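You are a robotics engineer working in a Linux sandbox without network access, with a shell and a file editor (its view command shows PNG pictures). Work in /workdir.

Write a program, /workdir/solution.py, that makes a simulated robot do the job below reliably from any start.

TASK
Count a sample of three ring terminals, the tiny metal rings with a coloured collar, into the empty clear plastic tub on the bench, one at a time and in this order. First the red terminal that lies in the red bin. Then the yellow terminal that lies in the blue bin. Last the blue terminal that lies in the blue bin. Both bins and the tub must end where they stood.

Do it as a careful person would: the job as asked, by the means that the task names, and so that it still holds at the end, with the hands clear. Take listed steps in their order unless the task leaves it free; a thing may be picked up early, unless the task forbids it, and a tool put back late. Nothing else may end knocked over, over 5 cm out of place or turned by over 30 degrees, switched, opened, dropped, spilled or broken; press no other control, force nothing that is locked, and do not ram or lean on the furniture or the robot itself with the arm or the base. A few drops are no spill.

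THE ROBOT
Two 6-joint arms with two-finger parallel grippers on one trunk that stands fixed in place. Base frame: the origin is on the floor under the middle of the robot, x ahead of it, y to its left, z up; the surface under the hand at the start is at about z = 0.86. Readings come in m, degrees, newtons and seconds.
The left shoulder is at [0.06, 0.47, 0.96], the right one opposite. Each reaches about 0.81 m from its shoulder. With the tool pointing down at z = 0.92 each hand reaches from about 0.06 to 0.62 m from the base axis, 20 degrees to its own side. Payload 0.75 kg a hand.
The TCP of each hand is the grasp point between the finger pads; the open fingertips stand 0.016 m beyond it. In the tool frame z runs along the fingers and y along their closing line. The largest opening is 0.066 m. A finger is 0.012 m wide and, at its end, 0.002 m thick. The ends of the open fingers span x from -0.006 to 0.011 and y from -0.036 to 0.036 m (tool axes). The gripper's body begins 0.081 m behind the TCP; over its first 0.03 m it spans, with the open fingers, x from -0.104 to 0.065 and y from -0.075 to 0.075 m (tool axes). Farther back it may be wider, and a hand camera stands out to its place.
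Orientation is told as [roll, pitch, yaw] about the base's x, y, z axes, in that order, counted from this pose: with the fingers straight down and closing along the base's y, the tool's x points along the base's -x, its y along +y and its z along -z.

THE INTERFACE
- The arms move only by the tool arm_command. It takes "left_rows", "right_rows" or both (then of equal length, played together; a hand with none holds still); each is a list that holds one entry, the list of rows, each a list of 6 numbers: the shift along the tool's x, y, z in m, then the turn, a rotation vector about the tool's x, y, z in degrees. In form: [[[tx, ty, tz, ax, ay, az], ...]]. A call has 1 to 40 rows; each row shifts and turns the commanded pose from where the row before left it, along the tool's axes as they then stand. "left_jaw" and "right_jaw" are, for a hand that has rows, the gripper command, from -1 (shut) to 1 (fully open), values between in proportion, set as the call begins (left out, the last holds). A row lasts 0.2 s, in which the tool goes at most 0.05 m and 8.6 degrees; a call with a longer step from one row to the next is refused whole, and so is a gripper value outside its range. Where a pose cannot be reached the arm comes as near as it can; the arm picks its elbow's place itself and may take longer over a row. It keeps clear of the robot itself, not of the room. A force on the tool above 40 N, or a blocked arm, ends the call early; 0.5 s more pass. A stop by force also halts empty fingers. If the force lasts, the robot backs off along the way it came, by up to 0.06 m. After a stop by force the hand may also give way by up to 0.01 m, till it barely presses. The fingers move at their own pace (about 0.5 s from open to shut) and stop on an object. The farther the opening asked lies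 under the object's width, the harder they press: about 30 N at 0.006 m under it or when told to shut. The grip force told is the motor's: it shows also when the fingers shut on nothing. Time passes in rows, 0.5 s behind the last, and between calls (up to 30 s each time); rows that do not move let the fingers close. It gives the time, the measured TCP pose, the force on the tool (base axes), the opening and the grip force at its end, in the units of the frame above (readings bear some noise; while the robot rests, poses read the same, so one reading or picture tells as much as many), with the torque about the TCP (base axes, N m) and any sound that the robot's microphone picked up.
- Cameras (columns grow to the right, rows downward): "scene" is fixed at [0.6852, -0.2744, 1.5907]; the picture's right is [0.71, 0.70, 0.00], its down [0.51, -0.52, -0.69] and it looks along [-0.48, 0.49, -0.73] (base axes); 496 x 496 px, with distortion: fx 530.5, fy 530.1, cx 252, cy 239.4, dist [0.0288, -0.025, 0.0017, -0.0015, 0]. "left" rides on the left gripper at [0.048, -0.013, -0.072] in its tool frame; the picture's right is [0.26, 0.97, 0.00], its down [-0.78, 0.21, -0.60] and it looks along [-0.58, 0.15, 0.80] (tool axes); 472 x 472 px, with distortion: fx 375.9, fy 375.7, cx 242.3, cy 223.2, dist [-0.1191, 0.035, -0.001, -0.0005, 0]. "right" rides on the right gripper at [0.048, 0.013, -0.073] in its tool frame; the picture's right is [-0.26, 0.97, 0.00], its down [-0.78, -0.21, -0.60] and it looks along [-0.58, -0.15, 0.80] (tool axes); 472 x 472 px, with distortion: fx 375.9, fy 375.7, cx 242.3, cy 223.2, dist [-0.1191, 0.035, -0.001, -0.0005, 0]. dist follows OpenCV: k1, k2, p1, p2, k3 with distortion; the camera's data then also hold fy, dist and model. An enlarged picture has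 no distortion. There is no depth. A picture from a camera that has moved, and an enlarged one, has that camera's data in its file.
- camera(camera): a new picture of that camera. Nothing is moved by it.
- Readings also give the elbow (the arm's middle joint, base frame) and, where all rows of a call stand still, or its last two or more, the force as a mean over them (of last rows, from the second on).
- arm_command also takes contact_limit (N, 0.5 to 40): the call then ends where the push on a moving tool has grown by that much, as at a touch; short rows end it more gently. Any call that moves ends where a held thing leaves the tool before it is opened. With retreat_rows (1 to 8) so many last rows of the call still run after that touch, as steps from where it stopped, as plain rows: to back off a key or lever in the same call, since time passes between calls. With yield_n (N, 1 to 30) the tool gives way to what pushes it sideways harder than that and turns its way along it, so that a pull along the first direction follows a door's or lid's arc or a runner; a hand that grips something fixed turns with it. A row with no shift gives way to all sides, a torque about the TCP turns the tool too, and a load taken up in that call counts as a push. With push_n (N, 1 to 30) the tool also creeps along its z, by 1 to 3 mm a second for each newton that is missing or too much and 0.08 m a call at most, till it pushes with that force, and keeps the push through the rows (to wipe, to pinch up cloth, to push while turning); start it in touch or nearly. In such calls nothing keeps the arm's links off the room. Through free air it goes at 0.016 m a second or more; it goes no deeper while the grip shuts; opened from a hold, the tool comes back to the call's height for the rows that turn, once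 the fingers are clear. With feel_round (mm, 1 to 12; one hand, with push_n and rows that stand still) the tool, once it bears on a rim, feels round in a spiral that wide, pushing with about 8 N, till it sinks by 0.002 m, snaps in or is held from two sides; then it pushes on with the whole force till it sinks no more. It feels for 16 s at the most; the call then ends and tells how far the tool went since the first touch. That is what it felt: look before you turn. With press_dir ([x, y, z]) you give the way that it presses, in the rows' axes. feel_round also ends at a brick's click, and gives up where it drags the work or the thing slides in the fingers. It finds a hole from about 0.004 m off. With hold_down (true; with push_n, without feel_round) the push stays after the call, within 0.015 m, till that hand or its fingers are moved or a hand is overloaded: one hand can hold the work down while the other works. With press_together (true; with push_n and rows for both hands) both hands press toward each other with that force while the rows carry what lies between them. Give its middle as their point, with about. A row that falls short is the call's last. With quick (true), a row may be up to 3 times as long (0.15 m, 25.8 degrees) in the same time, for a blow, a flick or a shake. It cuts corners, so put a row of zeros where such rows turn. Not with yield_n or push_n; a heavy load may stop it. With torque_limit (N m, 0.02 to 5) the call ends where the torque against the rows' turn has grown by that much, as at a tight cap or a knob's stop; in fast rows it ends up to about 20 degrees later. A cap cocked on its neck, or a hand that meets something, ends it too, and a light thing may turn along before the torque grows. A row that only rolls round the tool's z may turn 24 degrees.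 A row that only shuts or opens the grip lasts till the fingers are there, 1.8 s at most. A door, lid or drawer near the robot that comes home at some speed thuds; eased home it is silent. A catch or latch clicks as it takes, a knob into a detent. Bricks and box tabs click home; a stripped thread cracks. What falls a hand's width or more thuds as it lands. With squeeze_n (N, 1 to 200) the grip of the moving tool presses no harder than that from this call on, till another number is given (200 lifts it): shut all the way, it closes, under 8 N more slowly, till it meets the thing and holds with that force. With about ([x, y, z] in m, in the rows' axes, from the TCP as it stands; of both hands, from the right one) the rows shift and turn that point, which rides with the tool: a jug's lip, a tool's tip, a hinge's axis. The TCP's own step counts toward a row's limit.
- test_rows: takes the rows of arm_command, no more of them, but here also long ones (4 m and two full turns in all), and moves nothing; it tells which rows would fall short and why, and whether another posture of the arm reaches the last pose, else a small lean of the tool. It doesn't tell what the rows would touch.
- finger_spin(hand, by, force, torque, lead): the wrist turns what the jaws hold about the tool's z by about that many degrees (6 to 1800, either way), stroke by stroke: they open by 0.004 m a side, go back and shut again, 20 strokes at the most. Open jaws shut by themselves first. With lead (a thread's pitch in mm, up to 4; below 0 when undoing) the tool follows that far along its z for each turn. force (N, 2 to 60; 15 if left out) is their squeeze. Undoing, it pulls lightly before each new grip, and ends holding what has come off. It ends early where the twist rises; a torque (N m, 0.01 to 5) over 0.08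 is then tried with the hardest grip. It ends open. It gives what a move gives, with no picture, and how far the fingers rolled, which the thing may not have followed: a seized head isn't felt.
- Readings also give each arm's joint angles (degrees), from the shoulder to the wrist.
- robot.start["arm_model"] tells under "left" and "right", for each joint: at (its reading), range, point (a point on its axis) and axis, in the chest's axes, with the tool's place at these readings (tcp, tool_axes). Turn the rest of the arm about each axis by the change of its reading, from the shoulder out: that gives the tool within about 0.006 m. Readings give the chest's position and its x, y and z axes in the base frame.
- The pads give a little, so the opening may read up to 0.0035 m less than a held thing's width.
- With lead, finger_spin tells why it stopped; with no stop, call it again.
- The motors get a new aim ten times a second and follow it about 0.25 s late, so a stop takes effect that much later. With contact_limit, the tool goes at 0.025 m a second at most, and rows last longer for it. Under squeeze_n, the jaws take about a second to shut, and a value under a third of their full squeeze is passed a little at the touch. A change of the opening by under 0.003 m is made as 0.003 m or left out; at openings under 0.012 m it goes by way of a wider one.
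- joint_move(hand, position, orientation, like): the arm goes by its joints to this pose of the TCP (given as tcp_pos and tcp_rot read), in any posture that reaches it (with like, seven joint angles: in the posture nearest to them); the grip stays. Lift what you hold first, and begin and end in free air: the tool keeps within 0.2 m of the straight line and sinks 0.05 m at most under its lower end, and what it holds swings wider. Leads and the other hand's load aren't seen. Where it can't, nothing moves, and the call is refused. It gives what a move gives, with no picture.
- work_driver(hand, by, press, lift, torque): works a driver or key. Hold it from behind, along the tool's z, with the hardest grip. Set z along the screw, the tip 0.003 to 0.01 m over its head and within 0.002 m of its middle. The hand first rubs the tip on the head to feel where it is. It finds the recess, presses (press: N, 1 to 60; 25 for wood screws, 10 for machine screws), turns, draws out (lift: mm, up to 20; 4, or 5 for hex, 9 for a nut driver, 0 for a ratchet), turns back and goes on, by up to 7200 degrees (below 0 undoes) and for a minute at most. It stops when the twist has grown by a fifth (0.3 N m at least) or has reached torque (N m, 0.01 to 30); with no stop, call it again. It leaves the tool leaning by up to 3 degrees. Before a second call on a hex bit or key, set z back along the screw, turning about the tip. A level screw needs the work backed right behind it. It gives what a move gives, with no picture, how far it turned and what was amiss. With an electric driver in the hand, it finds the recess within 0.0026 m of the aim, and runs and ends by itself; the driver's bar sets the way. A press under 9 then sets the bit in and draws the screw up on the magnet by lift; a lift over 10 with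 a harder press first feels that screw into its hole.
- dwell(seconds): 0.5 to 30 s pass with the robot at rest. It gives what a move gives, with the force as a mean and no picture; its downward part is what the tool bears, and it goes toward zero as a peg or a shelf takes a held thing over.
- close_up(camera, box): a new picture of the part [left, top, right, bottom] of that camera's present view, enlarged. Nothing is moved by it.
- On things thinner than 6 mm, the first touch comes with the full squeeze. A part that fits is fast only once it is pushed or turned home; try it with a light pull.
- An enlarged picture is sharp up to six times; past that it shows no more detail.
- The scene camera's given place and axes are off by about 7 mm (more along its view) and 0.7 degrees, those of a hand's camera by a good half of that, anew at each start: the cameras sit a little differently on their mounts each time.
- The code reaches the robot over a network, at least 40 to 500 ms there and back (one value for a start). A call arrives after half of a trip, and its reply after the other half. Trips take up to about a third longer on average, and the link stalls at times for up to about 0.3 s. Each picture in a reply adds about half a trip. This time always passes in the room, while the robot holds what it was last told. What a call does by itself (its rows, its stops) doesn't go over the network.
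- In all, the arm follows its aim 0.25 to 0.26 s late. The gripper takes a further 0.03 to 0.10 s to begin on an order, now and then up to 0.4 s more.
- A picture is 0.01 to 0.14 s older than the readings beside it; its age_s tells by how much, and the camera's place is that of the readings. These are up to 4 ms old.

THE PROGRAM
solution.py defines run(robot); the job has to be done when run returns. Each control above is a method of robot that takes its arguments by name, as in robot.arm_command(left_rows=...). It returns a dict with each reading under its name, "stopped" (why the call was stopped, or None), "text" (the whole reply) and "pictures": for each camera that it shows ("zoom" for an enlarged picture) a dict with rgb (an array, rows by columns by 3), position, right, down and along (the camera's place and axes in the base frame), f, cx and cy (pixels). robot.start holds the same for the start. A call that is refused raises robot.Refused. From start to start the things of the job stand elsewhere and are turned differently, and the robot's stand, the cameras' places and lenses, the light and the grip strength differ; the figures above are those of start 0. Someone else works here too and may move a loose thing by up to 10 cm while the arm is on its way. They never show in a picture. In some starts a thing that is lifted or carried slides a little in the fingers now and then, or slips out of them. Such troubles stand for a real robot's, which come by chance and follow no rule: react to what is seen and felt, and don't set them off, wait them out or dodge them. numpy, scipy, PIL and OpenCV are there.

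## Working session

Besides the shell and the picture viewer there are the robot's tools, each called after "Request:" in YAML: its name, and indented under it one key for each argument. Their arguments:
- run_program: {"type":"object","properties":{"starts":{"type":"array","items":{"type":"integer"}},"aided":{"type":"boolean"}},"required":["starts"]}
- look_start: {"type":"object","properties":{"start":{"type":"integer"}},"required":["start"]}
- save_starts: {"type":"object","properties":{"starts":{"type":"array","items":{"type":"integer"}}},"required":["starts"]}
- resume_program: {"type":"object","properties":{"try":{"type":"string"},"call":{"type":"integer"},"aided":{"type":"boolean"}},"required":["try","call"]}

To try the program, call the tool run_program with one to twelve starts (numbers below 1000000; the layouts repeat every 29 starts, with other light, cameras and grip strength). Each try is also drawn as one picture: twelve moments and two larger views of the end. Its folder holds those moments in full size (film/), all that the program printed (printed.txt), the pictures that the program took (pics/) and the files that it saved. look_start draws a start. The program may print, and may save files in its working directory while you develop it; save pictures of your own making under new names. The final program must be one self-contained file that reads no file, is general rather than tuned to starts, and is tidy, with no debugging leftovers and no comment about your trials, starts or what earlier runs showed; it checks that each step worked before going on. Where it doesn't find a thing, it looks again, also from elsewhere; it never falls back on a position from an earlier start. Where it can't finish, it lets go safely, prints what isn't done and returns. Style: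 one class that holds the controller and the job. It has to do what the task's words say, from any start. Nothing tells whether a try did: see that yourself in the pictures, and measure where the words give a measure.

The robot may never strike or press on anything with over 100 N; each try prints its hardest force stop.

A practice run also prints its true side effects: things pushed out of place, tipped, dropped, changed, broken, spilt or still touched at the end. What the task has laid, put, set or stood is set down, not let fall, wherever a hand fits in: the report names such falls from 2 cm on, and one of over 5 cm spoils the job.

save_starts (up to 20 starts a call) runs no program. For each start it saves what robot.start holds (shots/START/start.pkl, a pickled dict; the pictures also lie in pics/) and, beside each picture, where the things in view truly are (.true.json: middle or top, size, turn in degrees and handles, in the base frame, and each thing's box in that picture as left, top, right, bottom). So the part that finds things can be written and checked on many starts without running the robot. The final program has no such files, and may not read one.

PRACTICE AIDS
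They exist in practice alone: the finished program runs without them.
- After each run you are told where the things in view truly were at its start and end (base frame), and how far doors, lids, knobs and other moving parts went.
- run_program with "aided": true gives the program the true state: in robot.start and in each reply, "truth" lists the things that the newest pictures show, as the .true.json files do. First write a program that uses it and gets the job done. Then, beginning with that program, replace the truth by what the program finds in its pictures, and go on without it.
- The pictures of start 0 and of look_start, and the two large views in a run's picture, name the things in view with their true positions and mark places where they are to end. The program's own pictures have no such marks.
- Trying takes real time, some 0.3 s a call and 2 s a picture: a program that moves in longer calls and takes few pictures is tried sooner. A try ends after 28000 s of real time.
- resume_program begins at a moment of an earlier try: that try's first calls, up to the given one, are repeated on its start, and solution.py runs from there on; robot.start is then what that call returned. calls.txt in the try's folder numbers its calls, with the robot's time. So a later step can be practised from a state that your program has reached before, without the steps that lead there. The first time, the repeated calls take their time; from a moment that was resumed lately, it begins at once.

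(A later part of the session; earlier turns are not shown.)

View /workdir/m.png

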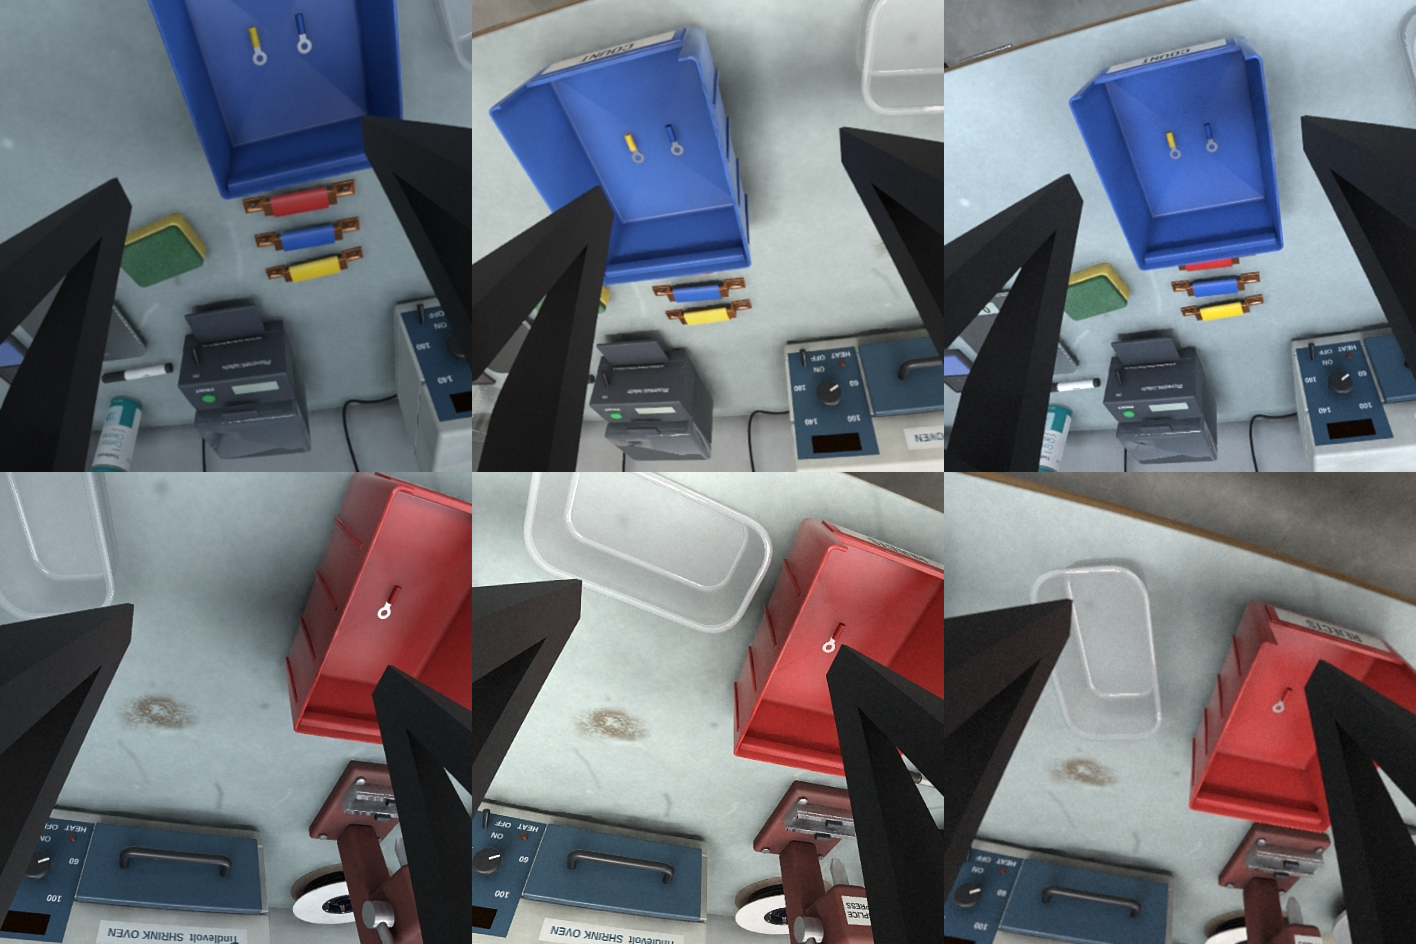

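```bash
mkdir -p /workdir/dev; cd /workdir; cat > dev/base.py <<'E'
import numpy as np, pickle, cv2
from scipy.spatial.transform import Rotation as Rot
R0=np.diag([-1.,1,-1])
def rpy(a): return Rot.from_euler('xyz',a,degrees=True).as_matrix()@R0
class Dev:
    def __init__(s,robot):
        s.r=robot; s.last=robot.start; s.log=[('start',robot.start)]
        s.cmd={h:s.pose(h) for h in ('left','right')}
        s.truth={}
        s.note(robot.start)
    def note(s,rep):
        for t in (rep.get('truth') or {}).get('things',[]) if isinstance(rep.get('truth'),dict) else (rep.get('truth') or []):
            s.truth[(t['name'],round(t['centre'][1],2))]=t
    def pose(s,h): return np.array(s.last[h+'_tcp_pos']),rpy(s.last[h+'_tcp_rot'])
    def show(s,h,tag):
        l=s.last
        print(f"{tag:14s} t={l['t']:.1f} cmd={np.round(s.cmd[h][0],4)} pos={l[h+'_tcp_pos']} rot={l[h+'_tcp_rot']} F={l[h+'_force']} w={l[h+'_gripper_width']} ff={l[h+'_finger_force']} stop={l['stopped']} pics={list(l.get('pictures',{}))}")
    def go(s,h,p,R=None,step=0.03,tag='',still=0,**kw):
        p0,Ra=s.cmd[h]; R=Ra if R is None else R; p=np.array(p,float)
        rv=Rot.from_matrix(Ra.T@R).as_rotvec()
        n=int(max(1,np.ceil(np.linalg.norm(p-p0)/step),np.ceil(np.degrees(np.linalg.norm(rv))/7)))
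        rows=[];Rc=Ra
        for i in range(n):
            rows.append([float(v) for v in list(Rc.T@(p-p0)/n)+list(np.degrees(rv/n))]); Rc=Rc@Rot.from_rotvec(rv/n).as_matrix()
        rows+=[[0.]*6]*still
        if 'jaw' in kw: kw[h+'_jaw']=kw.pop('jaw')
        s.last=s.r.arm_command(**{h+'_rows':[rows]},**kw); s.cmd[h]=(p,R); s.show(h,tag); s.log.append((tag,s.last)); s.note(s.last)
    def pic(s,c,tag=''):
        rep=s.r.camera(camera=c); s.log.append((tag,rep)); return rep['pictures'][c]
    def save(s): pickle.dump(s.log,open('log.pkl','wb'))
E
cat > dev/p1.py <<'E'
def run(robot):
    d=Dev(robot)
    print(robot.start.keys()); print(str(robot.start['truth'])[:300])
    h='right'
    T=np.array([0.37,-0.14,0.867])
    d.go(h,d.cmd[h][0],tag='zero'); print(d.last['text']); print(d.last.keys())
    d.go(h,d.cmd[h][0],tag='zero')
    d.go(h,[T[0],T[1],1.05],R0,tag='above')
    print(d.pic(h,'open').keys(), d.log[-1][1].keys())
    for j in [0,-0.4,-0.7,-1,-0.3]:
        d.go(h,d.cmd[h][0],jaw=j,tag=f'jaw{j}',still=2); d.pic(h,f'jaw{j}')
    for z in [1.0,0.95,0.92,0.905]:
        d.go(h,[T[0],T[1],z],tag=f'z{z}'); d.pic(h,f'z{z}')
    d.pic('scene')
    for k in range(5):
        d.go(h,d.cmd[h][0]+[0.002,0,0],tag='x+2')
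    for k in range(5):
        d.go(h,d.cmd[h][0]-[0.002,0,0],tag='x-2')
    for k in range(5):
        d.go(h,d.cmd[h][0]+[0,0.002,0],tag='y+2')
    for k in range(5):
        d.go(h,d.cmd[h][0]-[0,0.002,0],tag='y-2')
    for k in range(16):
        d.go(h,d.cmd[h][0]-[0,0,0.002],tag='z-2',still=2)
        if k%4==3: d.pic(h,f'dn{k}')
    d.go(h,d.cmd[h][0],jaw=-1,tag='shut',still=3); d.pic(h,'shut')
    d.go(h,d.cmd[h][0]+[0,0,0.12],tag='lift'); d.pic(h,'lift'); d.pic('scene')
    d.save()
E
cat dev/base.py dev/p1.py > solution.py
```

```text
(no output)
```

Request:
run_program:
  starts: [0]
  aided: true

```text
start 0: the program ran to its end; ended at 82 s after 68 calls; force stops 0; side effects: terminal is still touched; picture: runs/002_start0/film.png
truly, at the start (base frame, m): ring terminal middle [0.37, 0.32, 0.867], turned -90.0 degrees; weighing tub middle [0.303, 0.108, 0.89], turned -7.0 degrees; ring terminal middle [0.37, -0.14, 0.867], turned -90.0 degrees; ring terminal middle [0.37, -0.1, 0.867], turned -90.0 degrees; blue COUNT bin middle [0.37, -0.12, 0.905], turned -90.0 degrees; red REJECTS bin middle [0.37, 0.32, 0.905], turned -90.0 degrees; sleeved busbar middle [0.535, -0.135, 0.869], turned -92.0 degrees; press lever middle [0.618, 0.394, 1.14], turned to -0.0 degrees (shut 0.0, open 70.0); sleeved busbar middle [0.587, -0.135, 0.869], turned -92.0 degrees; test splice middle [0.527, 0.4, 0.868], turned -89.0 degrees; sleeved busbar middle [0.639, -0.135, 0.869], turned -87.0 degrees; sponge middle [0.56, -0.31, 0.876]
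truly, at the end (base frame, m): ring terminal middle [0.37, 0.32, 0.867], turned -90.0 degrees; weighing tub middle [0.303, 0.108, 0.89], turned -7.0 degrees; ring terminal middle [0.368, -0.138, 0.969], turned -91.0 degrees; ring terminal middle [0.37, -0.1, 0.867], turned -90.0 degrees; blue COUNT bin middle [0.37, -0.12, 0.905], turned -90.0 degrees; sleeved busbar middle [0.535, -0.135, 0.869], turned -92.0 degrees; sleeved busbar middle [0.587, -0.135, 0.869], turned -92.0 degrees; sponge middle [0.56, -0.31, 0.876]; sleeved busbar middle [0.639, -0.135, 0.869], turned -87.0 degrees; red REJECTS bin middle [0.37, 0.32, 0.905], turned -90.0 degrees; press lever middle [0.618, 0.394, 1.14], turned to -0.0 degrees (shut 0.0, open 70.0); oven temperature dial middle [0.725, 0.015, 0.96], turned to 0.0 degrees (shut 0.0, open 240.0); oven switch middle [0.729, -0.012, 0.902], turned to -25.0 degrees (shut -25.0, open 25.0); test splice middle [0.527, 0.4, 0.868], turned -89.0 degrees
truly, parts that move: press lever turns from 0 (shut) to 70 (open) degrees: -0 at the start, -0 to -0 on the way, -0 at the end; oven temperature dial turns from 0 (shut) to 240 (open) degrees: 0 at the start, 0 to 0 on the way, 0 at the end; oven switch turns from -25 (shut) to 25 (open) degrees: -25 at the start, -25 to -25 on the way, -25 at the end; printer switch turns from -25 (shut) to 25 (open) degrees: -25 at the start, -25 to -25 on the way, -25 at the end; print button slides from 0 (shut) to 3 (open) mm: -0 at the start, -0 to -0 on the way, -0 at the end
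=[0.2, 0.3, -0.1] F=[6.9, 6.2, 1.7] w=0.023 ff=0.0 stop=None pics=[]
z-2            t=53.2 cmd=[ 0.37  -0.14   0.899] pos=[0.3702, -0.1387, 0.8992] rot=[0.4, 0.1, -0.1] F=[7.3, 6.3, 3.3] w=0.023 ff=0.1 stop=None pics=[]
z-2            t=54.7 cmd=[ 0.37  -0.14   0.897] pos=[0.3703, -0.1386, 0.8989] rot=[0.4, 0.1, -0.1] F=[5.8, 5.4, 3.3] w=0.023 ff=0.1 stop=None pics=[]
z-2            t=57.0 cmd=[ 0.37  -0.14   0.895] pos=[0.3705, -0.1384, 0.8985] rot=[0.5, 0.0, -0.1] F=[5.2, 6.3, 4.1] w=0.023 ff=0.0 stop=None pics=[]
z-2            t=58.5 cmd=[ 0.37  -0.14   0.893] pos=[0.371, -0.1379, 0.8981] rot=[0.7, -0.2, -0.1] F=[4.2, 5.1, 4.9] w=0.023 ff=0.2 stop=None pics=[]
z-2            t=60.1 cmd=[ 0.37  -0.14   0.891] pos=[0.3711, -0.1374, 0.897] rot=[0.8, -0.3, -0.1] F=[1.7, 0.6, 4.2] w=0.023 ff=0.0 stop=None pics=[]
z-2            t=61.7 cmd=[ 0.37  -0.14   0.889] pos=[0.3712, -0.1373, 0.8965] rot=[0.9, -0.3, -0.1] F=[3.8, 3.6, 5.4] w=0.023 ff=0.1 stop=None pics=[]
z-2            t=63.9 cmd=[ 0.37  -0.14   0.887] pos=[0.3713, -0.1373, 0.8954] rot=[1.0, -0.4, -0.1] F=[2.9, 2.9, 7.3] w=0.023 ff=0.1 stop=None pics=[]
z-2            t=65.4 cmd=[ 0.37  -0.14   0.885] pos=[0.3708, -0.1376, 0.8929] rot=[0.9, -0.4, -0.1] F=[3.1, 3.2, 6.6] w=0.023 ff=0.0 stop=None pics=[]
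z-2            t=66.9 cmd=[ 0.37  -0.14   0.883] pos=[0.3712, -0.1374, 0.8915] rot=[1.0, -0.5, -0.1] F=[2.7, 1.8, 5.8] w=0.023 ff=0.0 stop=None pics=[]
z-2            t=68.5 cmd=[ 0.37  -0.14   0.881] pos=[0.3712, -0.137, 0.8889] rot=[1.0, -0.5, -0.1] F=[1.8, 2.2, 5.7] w=0.023 ff=0.1 stop=None pics=[]
z-2            t=70.7 cmd=[ 0.37  -0.14   0.879] pos=[0.3716, -0.1369, 0.8871] rot=[1.0, -0.4, -0.1] F=[1.5, 1.5, 6.6] w=0.023 ff=0.1 stop=None pics=[]
z-2            t=72.2 cmd=[ 0.37  -0.14   0.877] pos=[0.3718, -0.137, 0.8856] rot=[1.0, -0.4, -0.1] F=[2.0, 2.1, 5.8] w=0.023 ff=0.0 stop=None pics=[]
z-2            t=73.8 cmd=[ 0.37  -0.14   0.875] pos=[0.3713, -0.1372, 0.8834] rot=[1.0, -0.5, -0.1] F=[2.4, 3.1, 7.4] w=0.023 ff=0.0 stop=None pics=[]
z-2            t=75.3 cmd=[ 0.37  -0.14   0.873] pos=[0.3716, -0.137, 0.8811] rot=[1.0, -0.5, -0.1] F=[2.6, 2.6, 5.6] w=0.023 ff=0.2 stop=None pics=[]
shut           t=77.9 cmd=[ 0.37  -0.14   0.873] pos=[0.3717, -0.1371, 0.8804] rot=[1.0, -0.5, -0.1] F=[2.7, 3.1, 8.3] w=0.0054 ff=29.8 stop=None pics=[]
lift           t=80.4 cmd=[ 0.37  -0.14   0.993] pos=[0.3695, -0.1399, 0.9799] rot=[-0.8, 1.3, -0.1] F=[-1.2, -1.5, -8.1] w=0.0054 ff=30.8 stop=None pics=[]
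```

```bash
cd /workdir; ls runs/002_start0 runs/002_start0/pics | head -70 | tr '\n' ' '; head -62 runs/002_start0/printed.txt | cut -c1-420; python3 - <<'E'
import cv2,numpy as np,glob
fs=sorted(glob.glob('/workdir/runs/002_start0/pics/*right.png'))
print(len(fs))
ims=[cv2.resize(cv2.imread(f),(354,354)) for f in fs[-16:]]
cv2.imwrite('/workdir/m.png',np.vstack([np.hstack(ims[i*4:i*4+4]) for i in range(4)]))
E
```

```text
runs/002_start0: calls.txt film film.png log.pkl pics printed.txt solution.py  runs/002_start0/pics: 000_left.json 000_left.png 000_right.json 000_right.png 000_scene.json 000_scene.png 004_right.json 004_right.png 007_right.json 007_right.png 009_right.json 009_right.png 011_right.json 011_right.png 014_right.json 014_right.png 016_right.json 016_right.png 019_right.json 019_right.png 021_right.json 021_right.png 024_right.json 024_right.png 026_right.json 026_right.png 027_scene.json 027_scene.png 057_right.json 057_right.png 063_right.json 063_right.png 069_right.json 069_right.png 075_right.json 075_right.png 078_right.json 078_right.png 080_right.json 080_right.png 082_scene.json 082_scene.png dict_keys(['stopped', 'text', 't', 'left_tcp_pos', 'left_tcp_rot', 'left_force', 'left_torque', 'left_gripper_width', 'left_finger_force', 'left_joint angles', 'left_elbow', 'right_tcp_pos', 'right_tcp_rot', 'right_force', 'right_torque', 'right_gripper_width', 'right_finger_force', 'right_joint angles', 'right_elbow', 'chest position', 'chest axes', 'truth', 'pictures', 'arm_model'])
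[{'name': 'ring terminal', 'centre': [0.37, 0.32, 0.867], 'size': [0.012, 0.033, 0.007], 'yaw': -90.0, 'tilt': 0, 'foot_top_z': [0.864, 0.871]}, {'name': 'weighing tub', 'centre': [0.303, 0.108, 0.89], 'size': [0.162, 0.09, 0.061], 'yaw': -7.0, 'tilt': 0, 'foot_top_z': [0.86, 0.921]}, {'name': 'ring
zero           t=0.9 cmd=[ 0.2835 -0.0614  1.1058] pos=[0.2839, -0.0608, 1.1055] rot=[-0.5, 0.2, 0.0] F=[7.3, 15.4, 11.0] w=0.0659 ff=0.0 stop=None pics=[]
t: 0.9
left_tcp_pos: [0.2971, 0.1928, 1.1518]
left_tcp_rot: [0.3, 0.4, -0.1]
left_force: [0.9, -1.9, 1.6]
left_mean force: [1.52, -1.21, 1.51]
left_torque: [-0.04, 0.09, -0.04]
left_gripper_width: 0.0659
left_finger_force: 0.1
left_joint angles: [49.4, 4.5, 0.0, 66.6, 0.1, 109.4, 49.3]
left_elbow: [0.114, 0.4069, 1.2543]
right_tcp_pos: [0.2839, -0.0608, 1.1055]
right_tcp_rot: [-0.5, 0.2, 0.0]
right_force: [7.3, 15.4, 11.0]
right_mean force: [7.8, 13.97, 11.35]
right_torque: [-0.36, 0.12, -0.02]
right_gripper_width: 0.0659
right_finger_force: 0.0
right_joint angles: [61.3, 26.4, 0.0, 43.5, 0.0, 110.7, 61.3]
right_elbow: [0.15, -0.306, 1.2019]
right joints allow a turn about the tool's z of: [110.0, -230.0]
chest position: [0.0, 0.0002, 0.96]
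chest axes: [[1.0, 0.0, 0.0], [0.0, 1.0, 0.0], [0.0, 0.0, 1.0]]
dict_keys(['stopped', 'text', 't', 'left_tcp_pos', 'left_tcp_rot', 'left_force', 'left_mean force', 'left_torque', 'left_gripper_width', 'left_finger_force', 'left_joint angles', 'left_elbow', 'right_tcp_pos', 'right_tcp_rot', 'right_force', 'right_mean force', 'right_torque', 'right_gripper_width', 'right_finger_force', 'right_joint angles', 'right_elbow', "right joints allow a turn about the tool's z of", 'chest po
zero           t=2.1 cmd=[ 0.2835 -0.0614  1.1058] pos=[0.2838, -0.0609, 1.1053] rot=[-0.5, 0.2, 0.0] F=[6.6, 13.3, 10.3] w=0.0659 ff=0.0 stop=None pics=[]
above          t=4.0 cmd=[ 0.37 -0.14  1.05] pos=[0.3706, -0.1391, 1.0404] rot=[-0.9, 0.9, -0.2] F=[17.2, 18.0, 8.2] w=0.0659 ff=0.0 stop=None pics=[]
dict_keys(['position', 'right', 'down', 'along', 'f', 'cx', 'cy', 'fy', 'dist', 'model', 'age_s', 'rgb']) dict_keys(['stopped', 'text', 'taken', 'truth', 'pictures'])
jaw0           t=6.6 cmd=[ 0.37 -0.14  1.05] pos=[0.3709, -0.14, 1.0404] rot=[-0.8, 1.1, -0.1] F=[9.3, 10.1, 0.7] w=0.033 ff=0.1 stop=None pics=[]
jaw-0.4        t=9.1 cmd=[ 0.37 -0.14  1.05] pos=[0.3708, -0.1401, 1.0407] rot=[-0.7, 1.0, -0.1] F=[12.4, 12.4, 5.2] w=0.0198 ff=0.0 stop=None pics=[]
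jaw-0.7        t=11.5 cmd=[ 0.37 -0.14  1.05] pos=[0.3706, -0.1403, 1.0409] rot=[-0.7, 1.0, -0.1] F=[11.8, 12.5, 4.0] w=0.0099 ff=0.0 stop=None pics=[]
jaw-1          t=14.2 cmd=[ 0.37 -0.14  1.05] pos=[0.3703, -0.1402, 1.0412] rot=[-0.7, 1.0, -0.1] F=[13.2, 13.4, 4.7] w=0.0 ff=24.0 stop=None pics=[]
jaw-0.3        t=16.7 cmd=[ 0.37 -0.14  1.05] pos=[0.3704, -0.1397, 1.0411] rot=[-0.4, 1.0, -0.1] F=[10.1, 10.4, 1.8] w=0.023 ff=0.1 stop=None pics=[]
z1.0           t=18.7 cmd=[ 0.37 -0.14  1.  ] pos=[0.3721, -0.1392, 0.9983] rot=[0.2, 0.4, -0.1] F=[9.7, 10.9, 5.5] w=0.023 ff=0.0 stop=None pics=[]
z0.95          t=20.7 cmd=[ 0.37 -0.14  0.95] pos=[0.3725, -0.1388, 0.9569] rot=[1.1, -0.4, -0.2] F=[1.9, 2.1, 6.2] w=0.023 ff=0.0 stop=None pics=[]
z0.92          t=22.6 cmd=[ 0.37 -0.14  0.92] pos=[0.3721, -0.1393, 0.9283] rot=[1.0, -0.4, -0.2] F=[2.5, 2.7, 5.7] w=0.023 ff=0.2 stop=None pics=[]
z0.905         t=24.3 cmd=[ 0.37  -0.14   0.905] pos=[0.3729, -0.1388, 0.912] rot=[1.1, -0.4, -0.2] F=[2.3, 2.7, 7.1] w=0.023 ff=0.2 stop=None pics=[]
x+2            t=26.7 cmd=[ 0.372 -0.14   0.905] pos=[0.3723, -0.1394, 0.9091] rot=[0.9, -0.3, -0.2] F=[-5.2, -5.9, 2.8] w=0.023 ff=0.0 stop=None pics=[]
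x+2            t=27.8 cmd=[ 0.374 -0.14   0.905] pos=[0.3723, -0.1399, 0.9076] rot=[0.6, -0.1, -0.1] F=[-13.7, -13.5, -2.1] w=0.023 ff=0.1 stop=None pics=[]
x+2            t=28.9 cmd=[ 0.376 -0.14   0.905] pos=[0.3737, -0.1397, 0.9073] rot=[0.6, 0.0, -0.1] F=[-13.1, -12.7, -1.6] w=0.023 ff=0.1 stop=None pics=[]
x+2            t=30.0 cmd=[ 0.378 -0.14   0.905] pos=[0.3754, -0.1399, 0.9082] rot=[0.6, -0.1, -0.1] F=[-13.4, -12.6, -2.9] w=0.023 ff=0.1 stop=None pics=[]
x+2            t=31.2 cmd=[ 0.38  -0.14   0.905] pos=[0.3771, -0.1397, 0.9078] rot=[0.6, -0.1, -0.1] F=[-13.2, -13.3, -2.5] w=0.023 ff=0.0 stop=None pics=[]
x-2            t=32.4 cmd=[ 0.378 -0.14   0.905] pos=[0.3777, -0.1396, 0.908] rot=[0.6, -0.1, -0.1] F=[-6.1, -5.9, -0.4] w=0.023 ff=0.0 stop=None pics=[]
x-2            t=33.5 cmd=[ 0.376 -0.14   0.905] pos=[0.3768, -0.1388, 0.908] rot=[0.6, -0.1, 0.0] F=[4.7, 5.1, 4.5] w=0.023 ff=0.1 stop=None pics=[]
x-2            t=34.6 cmd=[ 0.374 -0.14   0.905] pos=[0.3752, -0.1388, 0.9064] rot=[0.5, 0.1, -0.1] F=[7.5, 7.0, 3.8] w=0.023 ff=0.0 stop=None pics=[]
x-2            t=35.7 cmd=[ 0.372 -0.14   0.905] pos=[0.3733, -0.1389, 0.9047] rot=[0.4, 0.2, -0.1] F=[7.8, 8.0, 3.5] w=0.023 ff=0.0 stop=None pics=[]
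x-2            t=36.9 cmd=[ 0.37  -0.14   0.905] pos=[0.3717, -0.1396, 0.9027] rot=[0.2, 0.4, -0.1] F=[10.0, 9.5, 1.8] w=0.023 ff=0.1 stop=None pics=[]
y+2            t=38.1 cmd=[ 0.37  -0.138  0.905] pos=[0.3707, -0.1389, 0.9028] rot=[0.1, 0.4, -0.1] F=[-0.1, -0.1, -1.6] w=0.023 ff=0.1 stop=None pics=[]
y+2            t=39.2 cmd=[ 0.37  -0.136  0.905] pos=[0.3692, -0.1376, 0.9029] rot=[0.1, 0.4, -0.1] F=[-3.6, -4.6, -2.5] w=0.023 ff=0.1 stop=None pics=[]
y+2            t=40.4 cmd=[ 0.37  -0.134  0.905] pos=[0.3681, -0.1359, 0.9033] rot=[0.2, 0.3, -0.1] F=[-9.3, -9.5, -4.3] w=0.023 ff=0.2 stop=None pics=[]
y+2            t=41.6 cmd=[ 0.37  -0.132  0.905] pos=[0.3679, -0.1334, 0.9055] rot=[0.4, 0.2, -0.1] F=[-10.6, -13.0, -4.1] w=0.023 ff=0.0 stop=None pics=[]
y+2            t=42.8 cmd=[ 0.37  -0.13   0.905] pos=[0.3684, -0.1317, 0.9077] rot=[0.5, 0.0, 0.0] F=[-12.4, -13.8, -3.9] w=0.023 ff=0.1 stop=None pics=[]
y-2            t=43.9 cmd=[ 0.37  -0.132  0.905] pos=[0.3687, -0.1313, 0.9081] rot=[0.6, 0.0, 0.0] F=[-6.3, -3.7, 0.8] w=0.023 ff=0.1 stop=None pics=[]
y-2            t=45.1 cmd=[ 0.37  -0.134  0.905] pos=[0.3692, -0.1316, 0.9081] rot=[0.6, 0.0, -0.1] F=[5.8, 7.5, 5.7] w=0.023 ff=0.1 stop=None pics=[]
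y-2            t=46.2 cmd=[ 0.37  -0.136  0.905] pos=[0.3691, -0.1333, 0.9066] rot=[0.4, 0.1, -0.1] F=[6.8, 8.2, 3.3] w=0.023 ff=0.1 stop=None pics=[]
y-2            t=47.5 cmd=[ 0.37  -0.138  0.905] pos=[0.3702, -0.1355, 0.9054] rot=[0.3, 0.2, -0.1] F=[6.8, 10.0, 2.8] w=0.023 ff=0.0 stop=None pics=[]
y-2            t=48.7 cmd=[ 0.37  -0.14   0.905] pos=[0.3696, -0.1379, 0.9029] rot=[0.1, 0.4, -0.1] F=[9.8, 10.5, 1.0] w=0.023 ff=0.1 stop=None pics=[]
z-2            t=50.2 cmd=[ 0.37  -0.14   0.903] pos=[0.3695, -0.1376, 0.9025] rot=[0.2, 0.3, -0.1] F=[8.4, 9.5, 1.4] w=0.023 ff=0.1 stop=None pics=[]
z-2            t=51.7 cmd=[ 0.37  -0.14   0.901] pos=[0.3699, -0.1391, 0.9002] rot=[0.2, 0.3, -0.1] F=[6.9, 6.2, 1.7] w=0.023 ff=0.0 stop=None pics=[]
z-2            t=53.2 cmd=[ 0.37  -0.14   0.899] pos=[0.3702, -0.1387, 0.8992] rot=[0.4, 0.1, -0.1] F=[7.3, 6.3, 3.3] w=0.023 ff=0.1 stop=None pics=[]
z-2            t=54.7 cmd=[ 0.37  -0.14   0.897] pos=[0.3703, -0.1386, 0.8989] rot=[0.4, 0.1, -0.1] F=[5.8, 5.4, 3.3] w=0.023 ff=0.1 stop=None pics=[]
17
```

View /workdir/m.png

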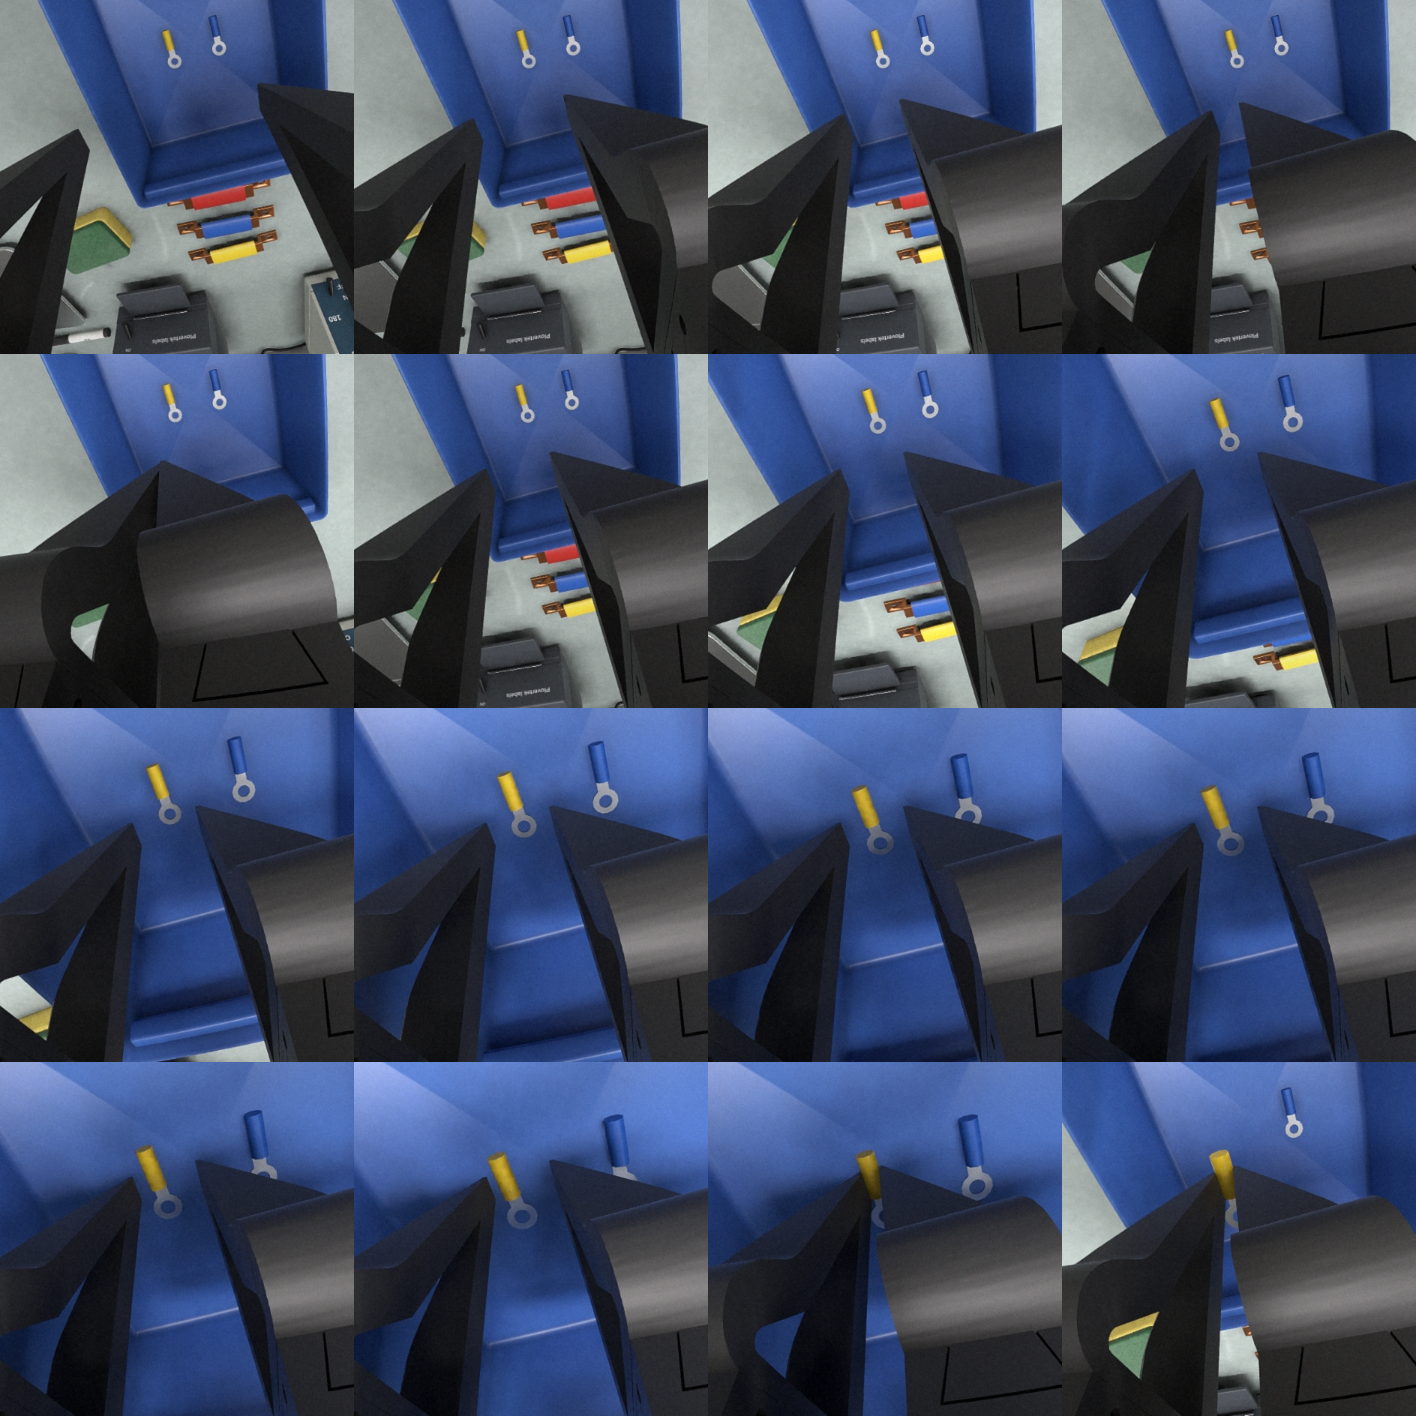

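```bash
cd /workdir; cat > dev/util.py <<'E'
import numpy as np, pickle, json, cv2
from scipy.spatial.transform import Rotation as Rot
from scipy.optimize import least_squares
R0=np.diag([-1.,1,-1])
def rpy(a): return Rot.from_euler('xyz',a,degrees=True).as_matrix()@R0
def camR(p):
    M=np.array([p['right'],p['down'],p['along']],float).T
    u,_,vt=np.linalg.svd(M); return u@vt
def proj(p,X,R=None,c=None):
    R=camR(p) if R is None else R; c=np.array(p['position']) if c is None else c
    Y=(np.asarray(X)-c)@R; x=Y[...,0]/Y[...,2]; y=Y[...,1]/Y[...,2]
    k1,k2,p1,p2,k3=p.get('dist',[0]*5); r=x*x+y*y; g=1+k1*r+k2*r*r+k3*r**3
    xd=x*g+2*p1*x*y+p2*(r+2*x*x); yd=y*g+p1*(r+2*y*y)+2*p2*x*y
    return np.stack([p['f']*xd+p['cx'],p.get('fy',p['f'])*yd+p['cy']],-1)
def corners(t):
    s=np.array(t['size'])/2; c=np.array([[a,b,d] for a in(-1,1) for b in(-1,1) for d in(-1,1)])*s
    return Rot.from_euler('z',t['yaw'],degrees=True).apply(c)+t['centre']
def load(s):
    d=pickle.load(open(f'/workdir/shots/{s}/start.pkl','rb'))
    tr={c:json.load(open(f'/workdir/shots/{s}/pics/000_{c}.true.json'))['things'] for c in('scene','left','right')}
    return d,tr
E
cat > dev/a1.py <<'E'
from util import *
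np.set_printoptions(precision=1,suppress=True,linewidth=200)
for s in range(20):
    d,tr=load(s); out=''
    for c in ('scene','left','right'):
        p=d['pictures'][c]; W=p['rgb'].shape[0]
        ts=[t for t in tr[c] if 'box' in t and 'size' in t]
        def res(x):
            R=Rot.from_rotvec(x[:3]).as_matrix()@camR(p); cc=p['position']+x[3:]; r=[]
            for t in ts:
                u=proj(p,corners(t),R,cc); b=np.r_[u.min(0),u.max(0)]; B=np.array(t['box'],float)
                ok=(B>1)&(B<W-2); r+=list((b-B)[ok])
            return np.r_[r,x[3:]/0.02]
        f=least_squares(res,np.zeros(6),loss='soft_l1')
        out+=f" | {c[0]} n={len(f.fun)-3:2d} e={np.median(np.abs(f.fun)):.1f} rot={np.degrees(f.x[:3])} t={f.x[3:]*1000}"
    print(s,out)
E
cd dev; python3 a1.py
```

```text
0  | s n=30 e=1.5 rot=[-0.8  2.   0.4] t=[15.3  4.   8.7] | l n=16 e=1.1 rot=[-5.5  8.  -0.4] t=[18.2  9.6 28.9] | r n=26 e=1.1 rot=[-1.1  1.   0.1] t=[-5.8 17.   1.1]
1  | s n=33 e=2.2 rot=[-2.5 -0.4  0.6] t=[ 7.  39.1 22.6] | l n= 8 e=0.4 rot=[ 4.6 16.6 -3.5] t=[ 97.7 -16.8  -7.4] | r n=25 e=1.3 rot=[-3.4 -1.6 -0. ] t=[-5.9 12.5 -1.1]
2  | s n=29 e=1.9 rot=[-2.9 -0.7  0.5] t=[-4.4 49.8 16.2] | l n= 9 e=1.3 rot=[ 0.9 11.3 -6.5] t=[65.9 23.2 26.8] | r n=26 e=1.2 rot=[-4.4 -3.1 -2.8] t=[-8.9 22.5 -6.1]
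3  | s n=30 e=1.3 rot=[-1.5 -0.7  1.1] t=[ 5.7 12.4 19.1] | l n=14 e=1.3 rot=[-4.2 -1.6  4.4] t=[-18.7  26.9  15.1] | r n=25 e=1.5 rot=[-4.1 -0.4 -2.6] t=[ -1.2  15.7 -11.8]
4  | s n=29 e=1.5 rot=[-0.5  1.3  0.8] t=[30.5  9.9  9.6] | l n=10 e=1.2 rot=[-0.4 10.1 -2.6] t=[60.1  8.9 24.9] | r n=18 e=1.1 rot=[-4.7 -4.5  1.4] t=[-2.1  6.8 -5.5]
5  | s n=31 e=1.5 rot=[ 1.2  2.6 -0.8] t=[ 41.  -22.7  -6.2] | l n=13 e=2.7 rot=[ 0.1 -0.4 -1.3] t=[ 9.7 24.2  9.7] | r n=25 e=1.0 rot=[-0.9  2.  -0.2] t=[-8.9 17.3 -3.2]
6  | s n=31 e=1.4 rot=[1.4 0.2 0.1] t=[  4.9 -17.5  12. ] | l n=11 e=0.8 rot=[-6.2  1.3 -3. ] t=[-16.1  28.   22.1] | r n=22 e=1.3 rot=[-3.7 -1.8  2.2] t=[-7.3  7.1 -1.5]
7  | s n=39 e=1.8 rot=[ 0.2 -0.9 -0.3] t=[-2.6 -5.6 31.3] | l n= 9 e=1.4 rot=[-17.7 -36.8  -1.5] t=[-138.5  101.3 -120. ] | r n=26 e=0.9 rot=[-4.1  1.4 -2.3] t=[ 3.4 12.5  3.2]
8  | s n=37 e=1.5 rot=[-0.9  0.4  0.4] t=[ 8.   7.1 23.3] | l n=10 e=1.5 rot=[-3.2 12.6 -1.5] t=[60.5  8.4 24.9] | r n=23 e=0.9 rot=[-4.9  1.2 -2. ] t=[ 4.5  8.6 -2.5]
9  | s n=30 e=2.2 rot=[-1.1  2.8  0.4] t=[50.1 10.2 12.3] | l n=15 e=1.6 rot=[-2.7  2.6  2.6] t=[-9.5  0.1 18.2] | r n=24 e=1.3 rot=[-0.4  0.   3.6] t=[-9.8  8.8  2.4]
10  | s n=36 e=1.4 rot=[ 1.9 -1.9 -0.8] t=[-16.9 -27.3  12.4] | l n= 7 e=0.6 rot=[ -5.  -59.1   2. ] t=[-118.1   20.8 -239.7] | r n=26 e=1.5 rot=[-3.6 -1.  -0.9] t=[-0.   7.7 -0.3]
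11  | s n=34 e=1.8 rot=[-0.7  0.2  0.2] t=[ 6.  17.  12.1] | l n=10 e=1.0 rot=[-0.3 -4.1 -3.2] t=[-14.3  13.    8.4] | r n=23 e=1.2 rot=[-2.7  0.5 -1.4] t=[-5.1 19.3  0.1]
12  | s n=30 e=1.3 rot=[ 0.1  1.  -0.2] t=[ 3.2 -1.2 -8.9] | l n= 9 e=1.6 rot=[-0.3  1.1 -0.8] t=[-11.2   0.4  18.4] | r n=18 e=0.9 rot=[-0.1 -1.7  2.3] t=[-10.2  -0.1   0.9]
13  | s n=34 e=1.2 rot=[ 1.2 -1.1 -1. ] t=[-16.9 -19.2   7.8] | l n= 9 e=1.4 rot=[-5.3  6.2 -5.5] t=[38.7 27.2 32.7] | r n=26 e=1.4 rot=[-1.   0.6 -3.6] t=[-10.7  19.3  -1.3]
14  | s n=28 e=1.1 rot=[-1.6  1.4  1.4] t=[52.2 34.7 -8.3] | l n= 9 e=3.2 rot=[-26.8 -36.7  -9.7] t=[-161.8  186.5 -132.8] | r n=26 e=1.4 rot=[-2.5 -1.1 -1. ] t=[-4.4  6.5 -2.2]
15  | s n=35 e=0.9 rot=[ 0.3 -1.1  0.3] t=[-5.6  2.8  9.3] | l n=13 e=1.0 rot=[ 2.  -0.9 -1.8] t=[ -6.2 -10.5  14.5] | r n=25 e=1.7 rot=[-3.  -0.4 -0.4] t=[-11.9  20.6  -2.2]
16  | s n=33 e=1.7 rot=[-1.3  1.3  0.6] t=[20.  20.8 20.6] | l n=10 e=0.7 rot=[-11.6 -12.6 -12.1] t=[-67.7  88.3 -20.6] | r n=19 e=1.6 rot=[6.8 4.4 2. ] t=[ -3.7 -30.5  32.8]
17  | s n=30 e=1.5 rot=[-2.2  1.3  0.9] t=[20.4 30.9 16.3] | l n=13 e=1.4 rot=[-2.3  8.5 -1.2] t=[33.3  9.1 26.5] | r n=25 e=1.5 rot=[-0.7 -2.2  4.3] t=[-8.4 17.2 -8.4]
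18  | s n=31 e=1.2 rot=[ 0.2 -0.6 -0.5] t=[-1.3 -3.2 22.4] | l n=10 e=1.3 rot=[-5.5  2.9 -1.5] t=[-6.  46.4 20.1] | r n=22 e=2.0 rot=[-0.4  0.3 -1.7] t=[-5.  15.1  2.7]
19  | s n=29 e=1.1 rot=[-1.2  3.6  1.8] t=[ 44.2  22.7 -23. ] | l n= 8 e=1.9 rot=[-0.9 -4.5  6.6] t=[-34.1   2.7   8.2] | r n=22 e=1.6 rot=[-0.8 -0.6  2.2] t=[-10.8   5.5   0.3]
```

```bash
cd /workdir; cat > dev/p2.py <<'E'
def run(robot):
    d=Dev(robot); d.show=lambda *a:None
    st={}
    def upd(rep,tag=''):
        tr=rep.get('truth') or []
        for t in tr:
            n=t['name']; c=np.array(t['centre'])
            if n=='ring terminal':
                ks=[k for k in('red','yellow','blue') if k in st]
                if len(ks)<3: continue
                k=min(ks,key=lambda k:np.linalg.norm(st[k][0]-c))
                if cur[0] and np.linalg.norm(st[k][0]-c)>0.003: k=cur[0]
            elif 'tub' in n: k='tub'
            elif 'COUNT' in n: k='bb'
            elif 'REJECTS' in n: k='rb'
            else: continue
            if k in st and (np.linalg.norm(st[k][0]-c)>0.003) and not (k==cur[0] and cur[1]): print(f"  t={d.last['t']} {tag}: MOVED {k} {st[k]} -> {c} {t['yaw']} tilt {t['tilt']}")
            st[k]=(c,t['yaw'])
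    cur=[None,False]
    ts=sorted([t for t in robot.start['truth'] if t['name']=='ring terminal'],key=lambda t:t['centre'][1])
    for k,t in zip(('yellow','blue','red'),ts): st[k]=(np.array(t['centre']),t['yaw'])
    upd(robot.start)
    def pic(c,tag):
        d.pic(c,tag); d.log[-1][1]['state']={k:v for k,v in d.last.items() if k not in('pictures','text')}; upd(d.log[-1][1],tag)
    def yawR(a): return rpy([0,0,a])
    d.go('right',[0.33,st['bb'][0][1]-0.08,1.12],R0)
    for h,k in (('left','red'),('right','yellow'),('right','blue')):
        cur[:]=[k,False]
        if k!='blue':
            d.go(h,st['tub'][0]*[1,1,0]+[-0.08,0,1.10],R0,jaw=1); pic(h,'tub_open')
        d.go(h,st[k][0]*[1,1,0]+[-0.07,0,1.06],R0,jaw=1); pic(h,'bin_open')
        if k=='red': pic('scene','scene')
        for z in (0.97,0.915):
            d.go(h,st[k][0]*[1,1,0]+[-0.005,0,z],R0,jaw=-0.2); pic(h,f'term_{z}')
        d.go(h,st[k][0]*[1,1,0]+[-0.005,0,0.872],step=0.01)
        p=d.last[h+'_tcp_pos'];F=d.last[h+'_force']; pic(h,'term_low')
        d.go(h,d.cmd[h][0],jaw=-1,still=3); w=d.last[h+'_gripper_width']; cur[1]=True
        d.go(h,d.cmd[h][0]*[1,1,0]+[0,0,1.02]); s1=d.last['stopped'];w1=d.last[h+'_gripper_width']
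        d.go(h,st['tub'][0]*[1,1,0]+[0,0,1.02]); s2=d.last['stopped'];w2=d.last[h+'_gripper_width']; pic(h,'tub_held')
        d.go(h,st['tub'][0]*[1,1,0]+[0,0,0.95]); pic(h,'tub_held2')
        d.go(h,st['tub'][0]*[1,1,0]+[0.015*{'red':0,'yellow':-1,'blue':1}[k],0,0.884],step=0.015); w3=d.last[h+'_gripper_width']; s3=d.last['stopped']
        d.go(h,d.cmd[h][0],jaw=-0.55,still=2)
        d.go(h,d.cmd[h][0]*[1,1,0]+[0,0,1.02]); pic(h,'released')
        print(k,p,F,'w',w,w1,w2,w3,s1,s2,s3,'end',st[k],'tub',st['tub'], [l for l in d.last['text'].split('\n') if 'sound' in l])
        if k=='red': d.go(h,[0.33,st['rb'][0][1]+0.08,1.12],R0,jaw=1)
    d.go(h,st['tub'][0]*[1,1,0]+[-0.08,0,1.10],R0,jaw=1); pic(h,'tub_end')
    for _,r in d.log:
        if r.get('stopped'): print('STOP',_,r['stopped'],r['text'][:200])
    d.save()
E
cat dev/base.py dev/p2.py > solution.py
```

```text
(no output)
```

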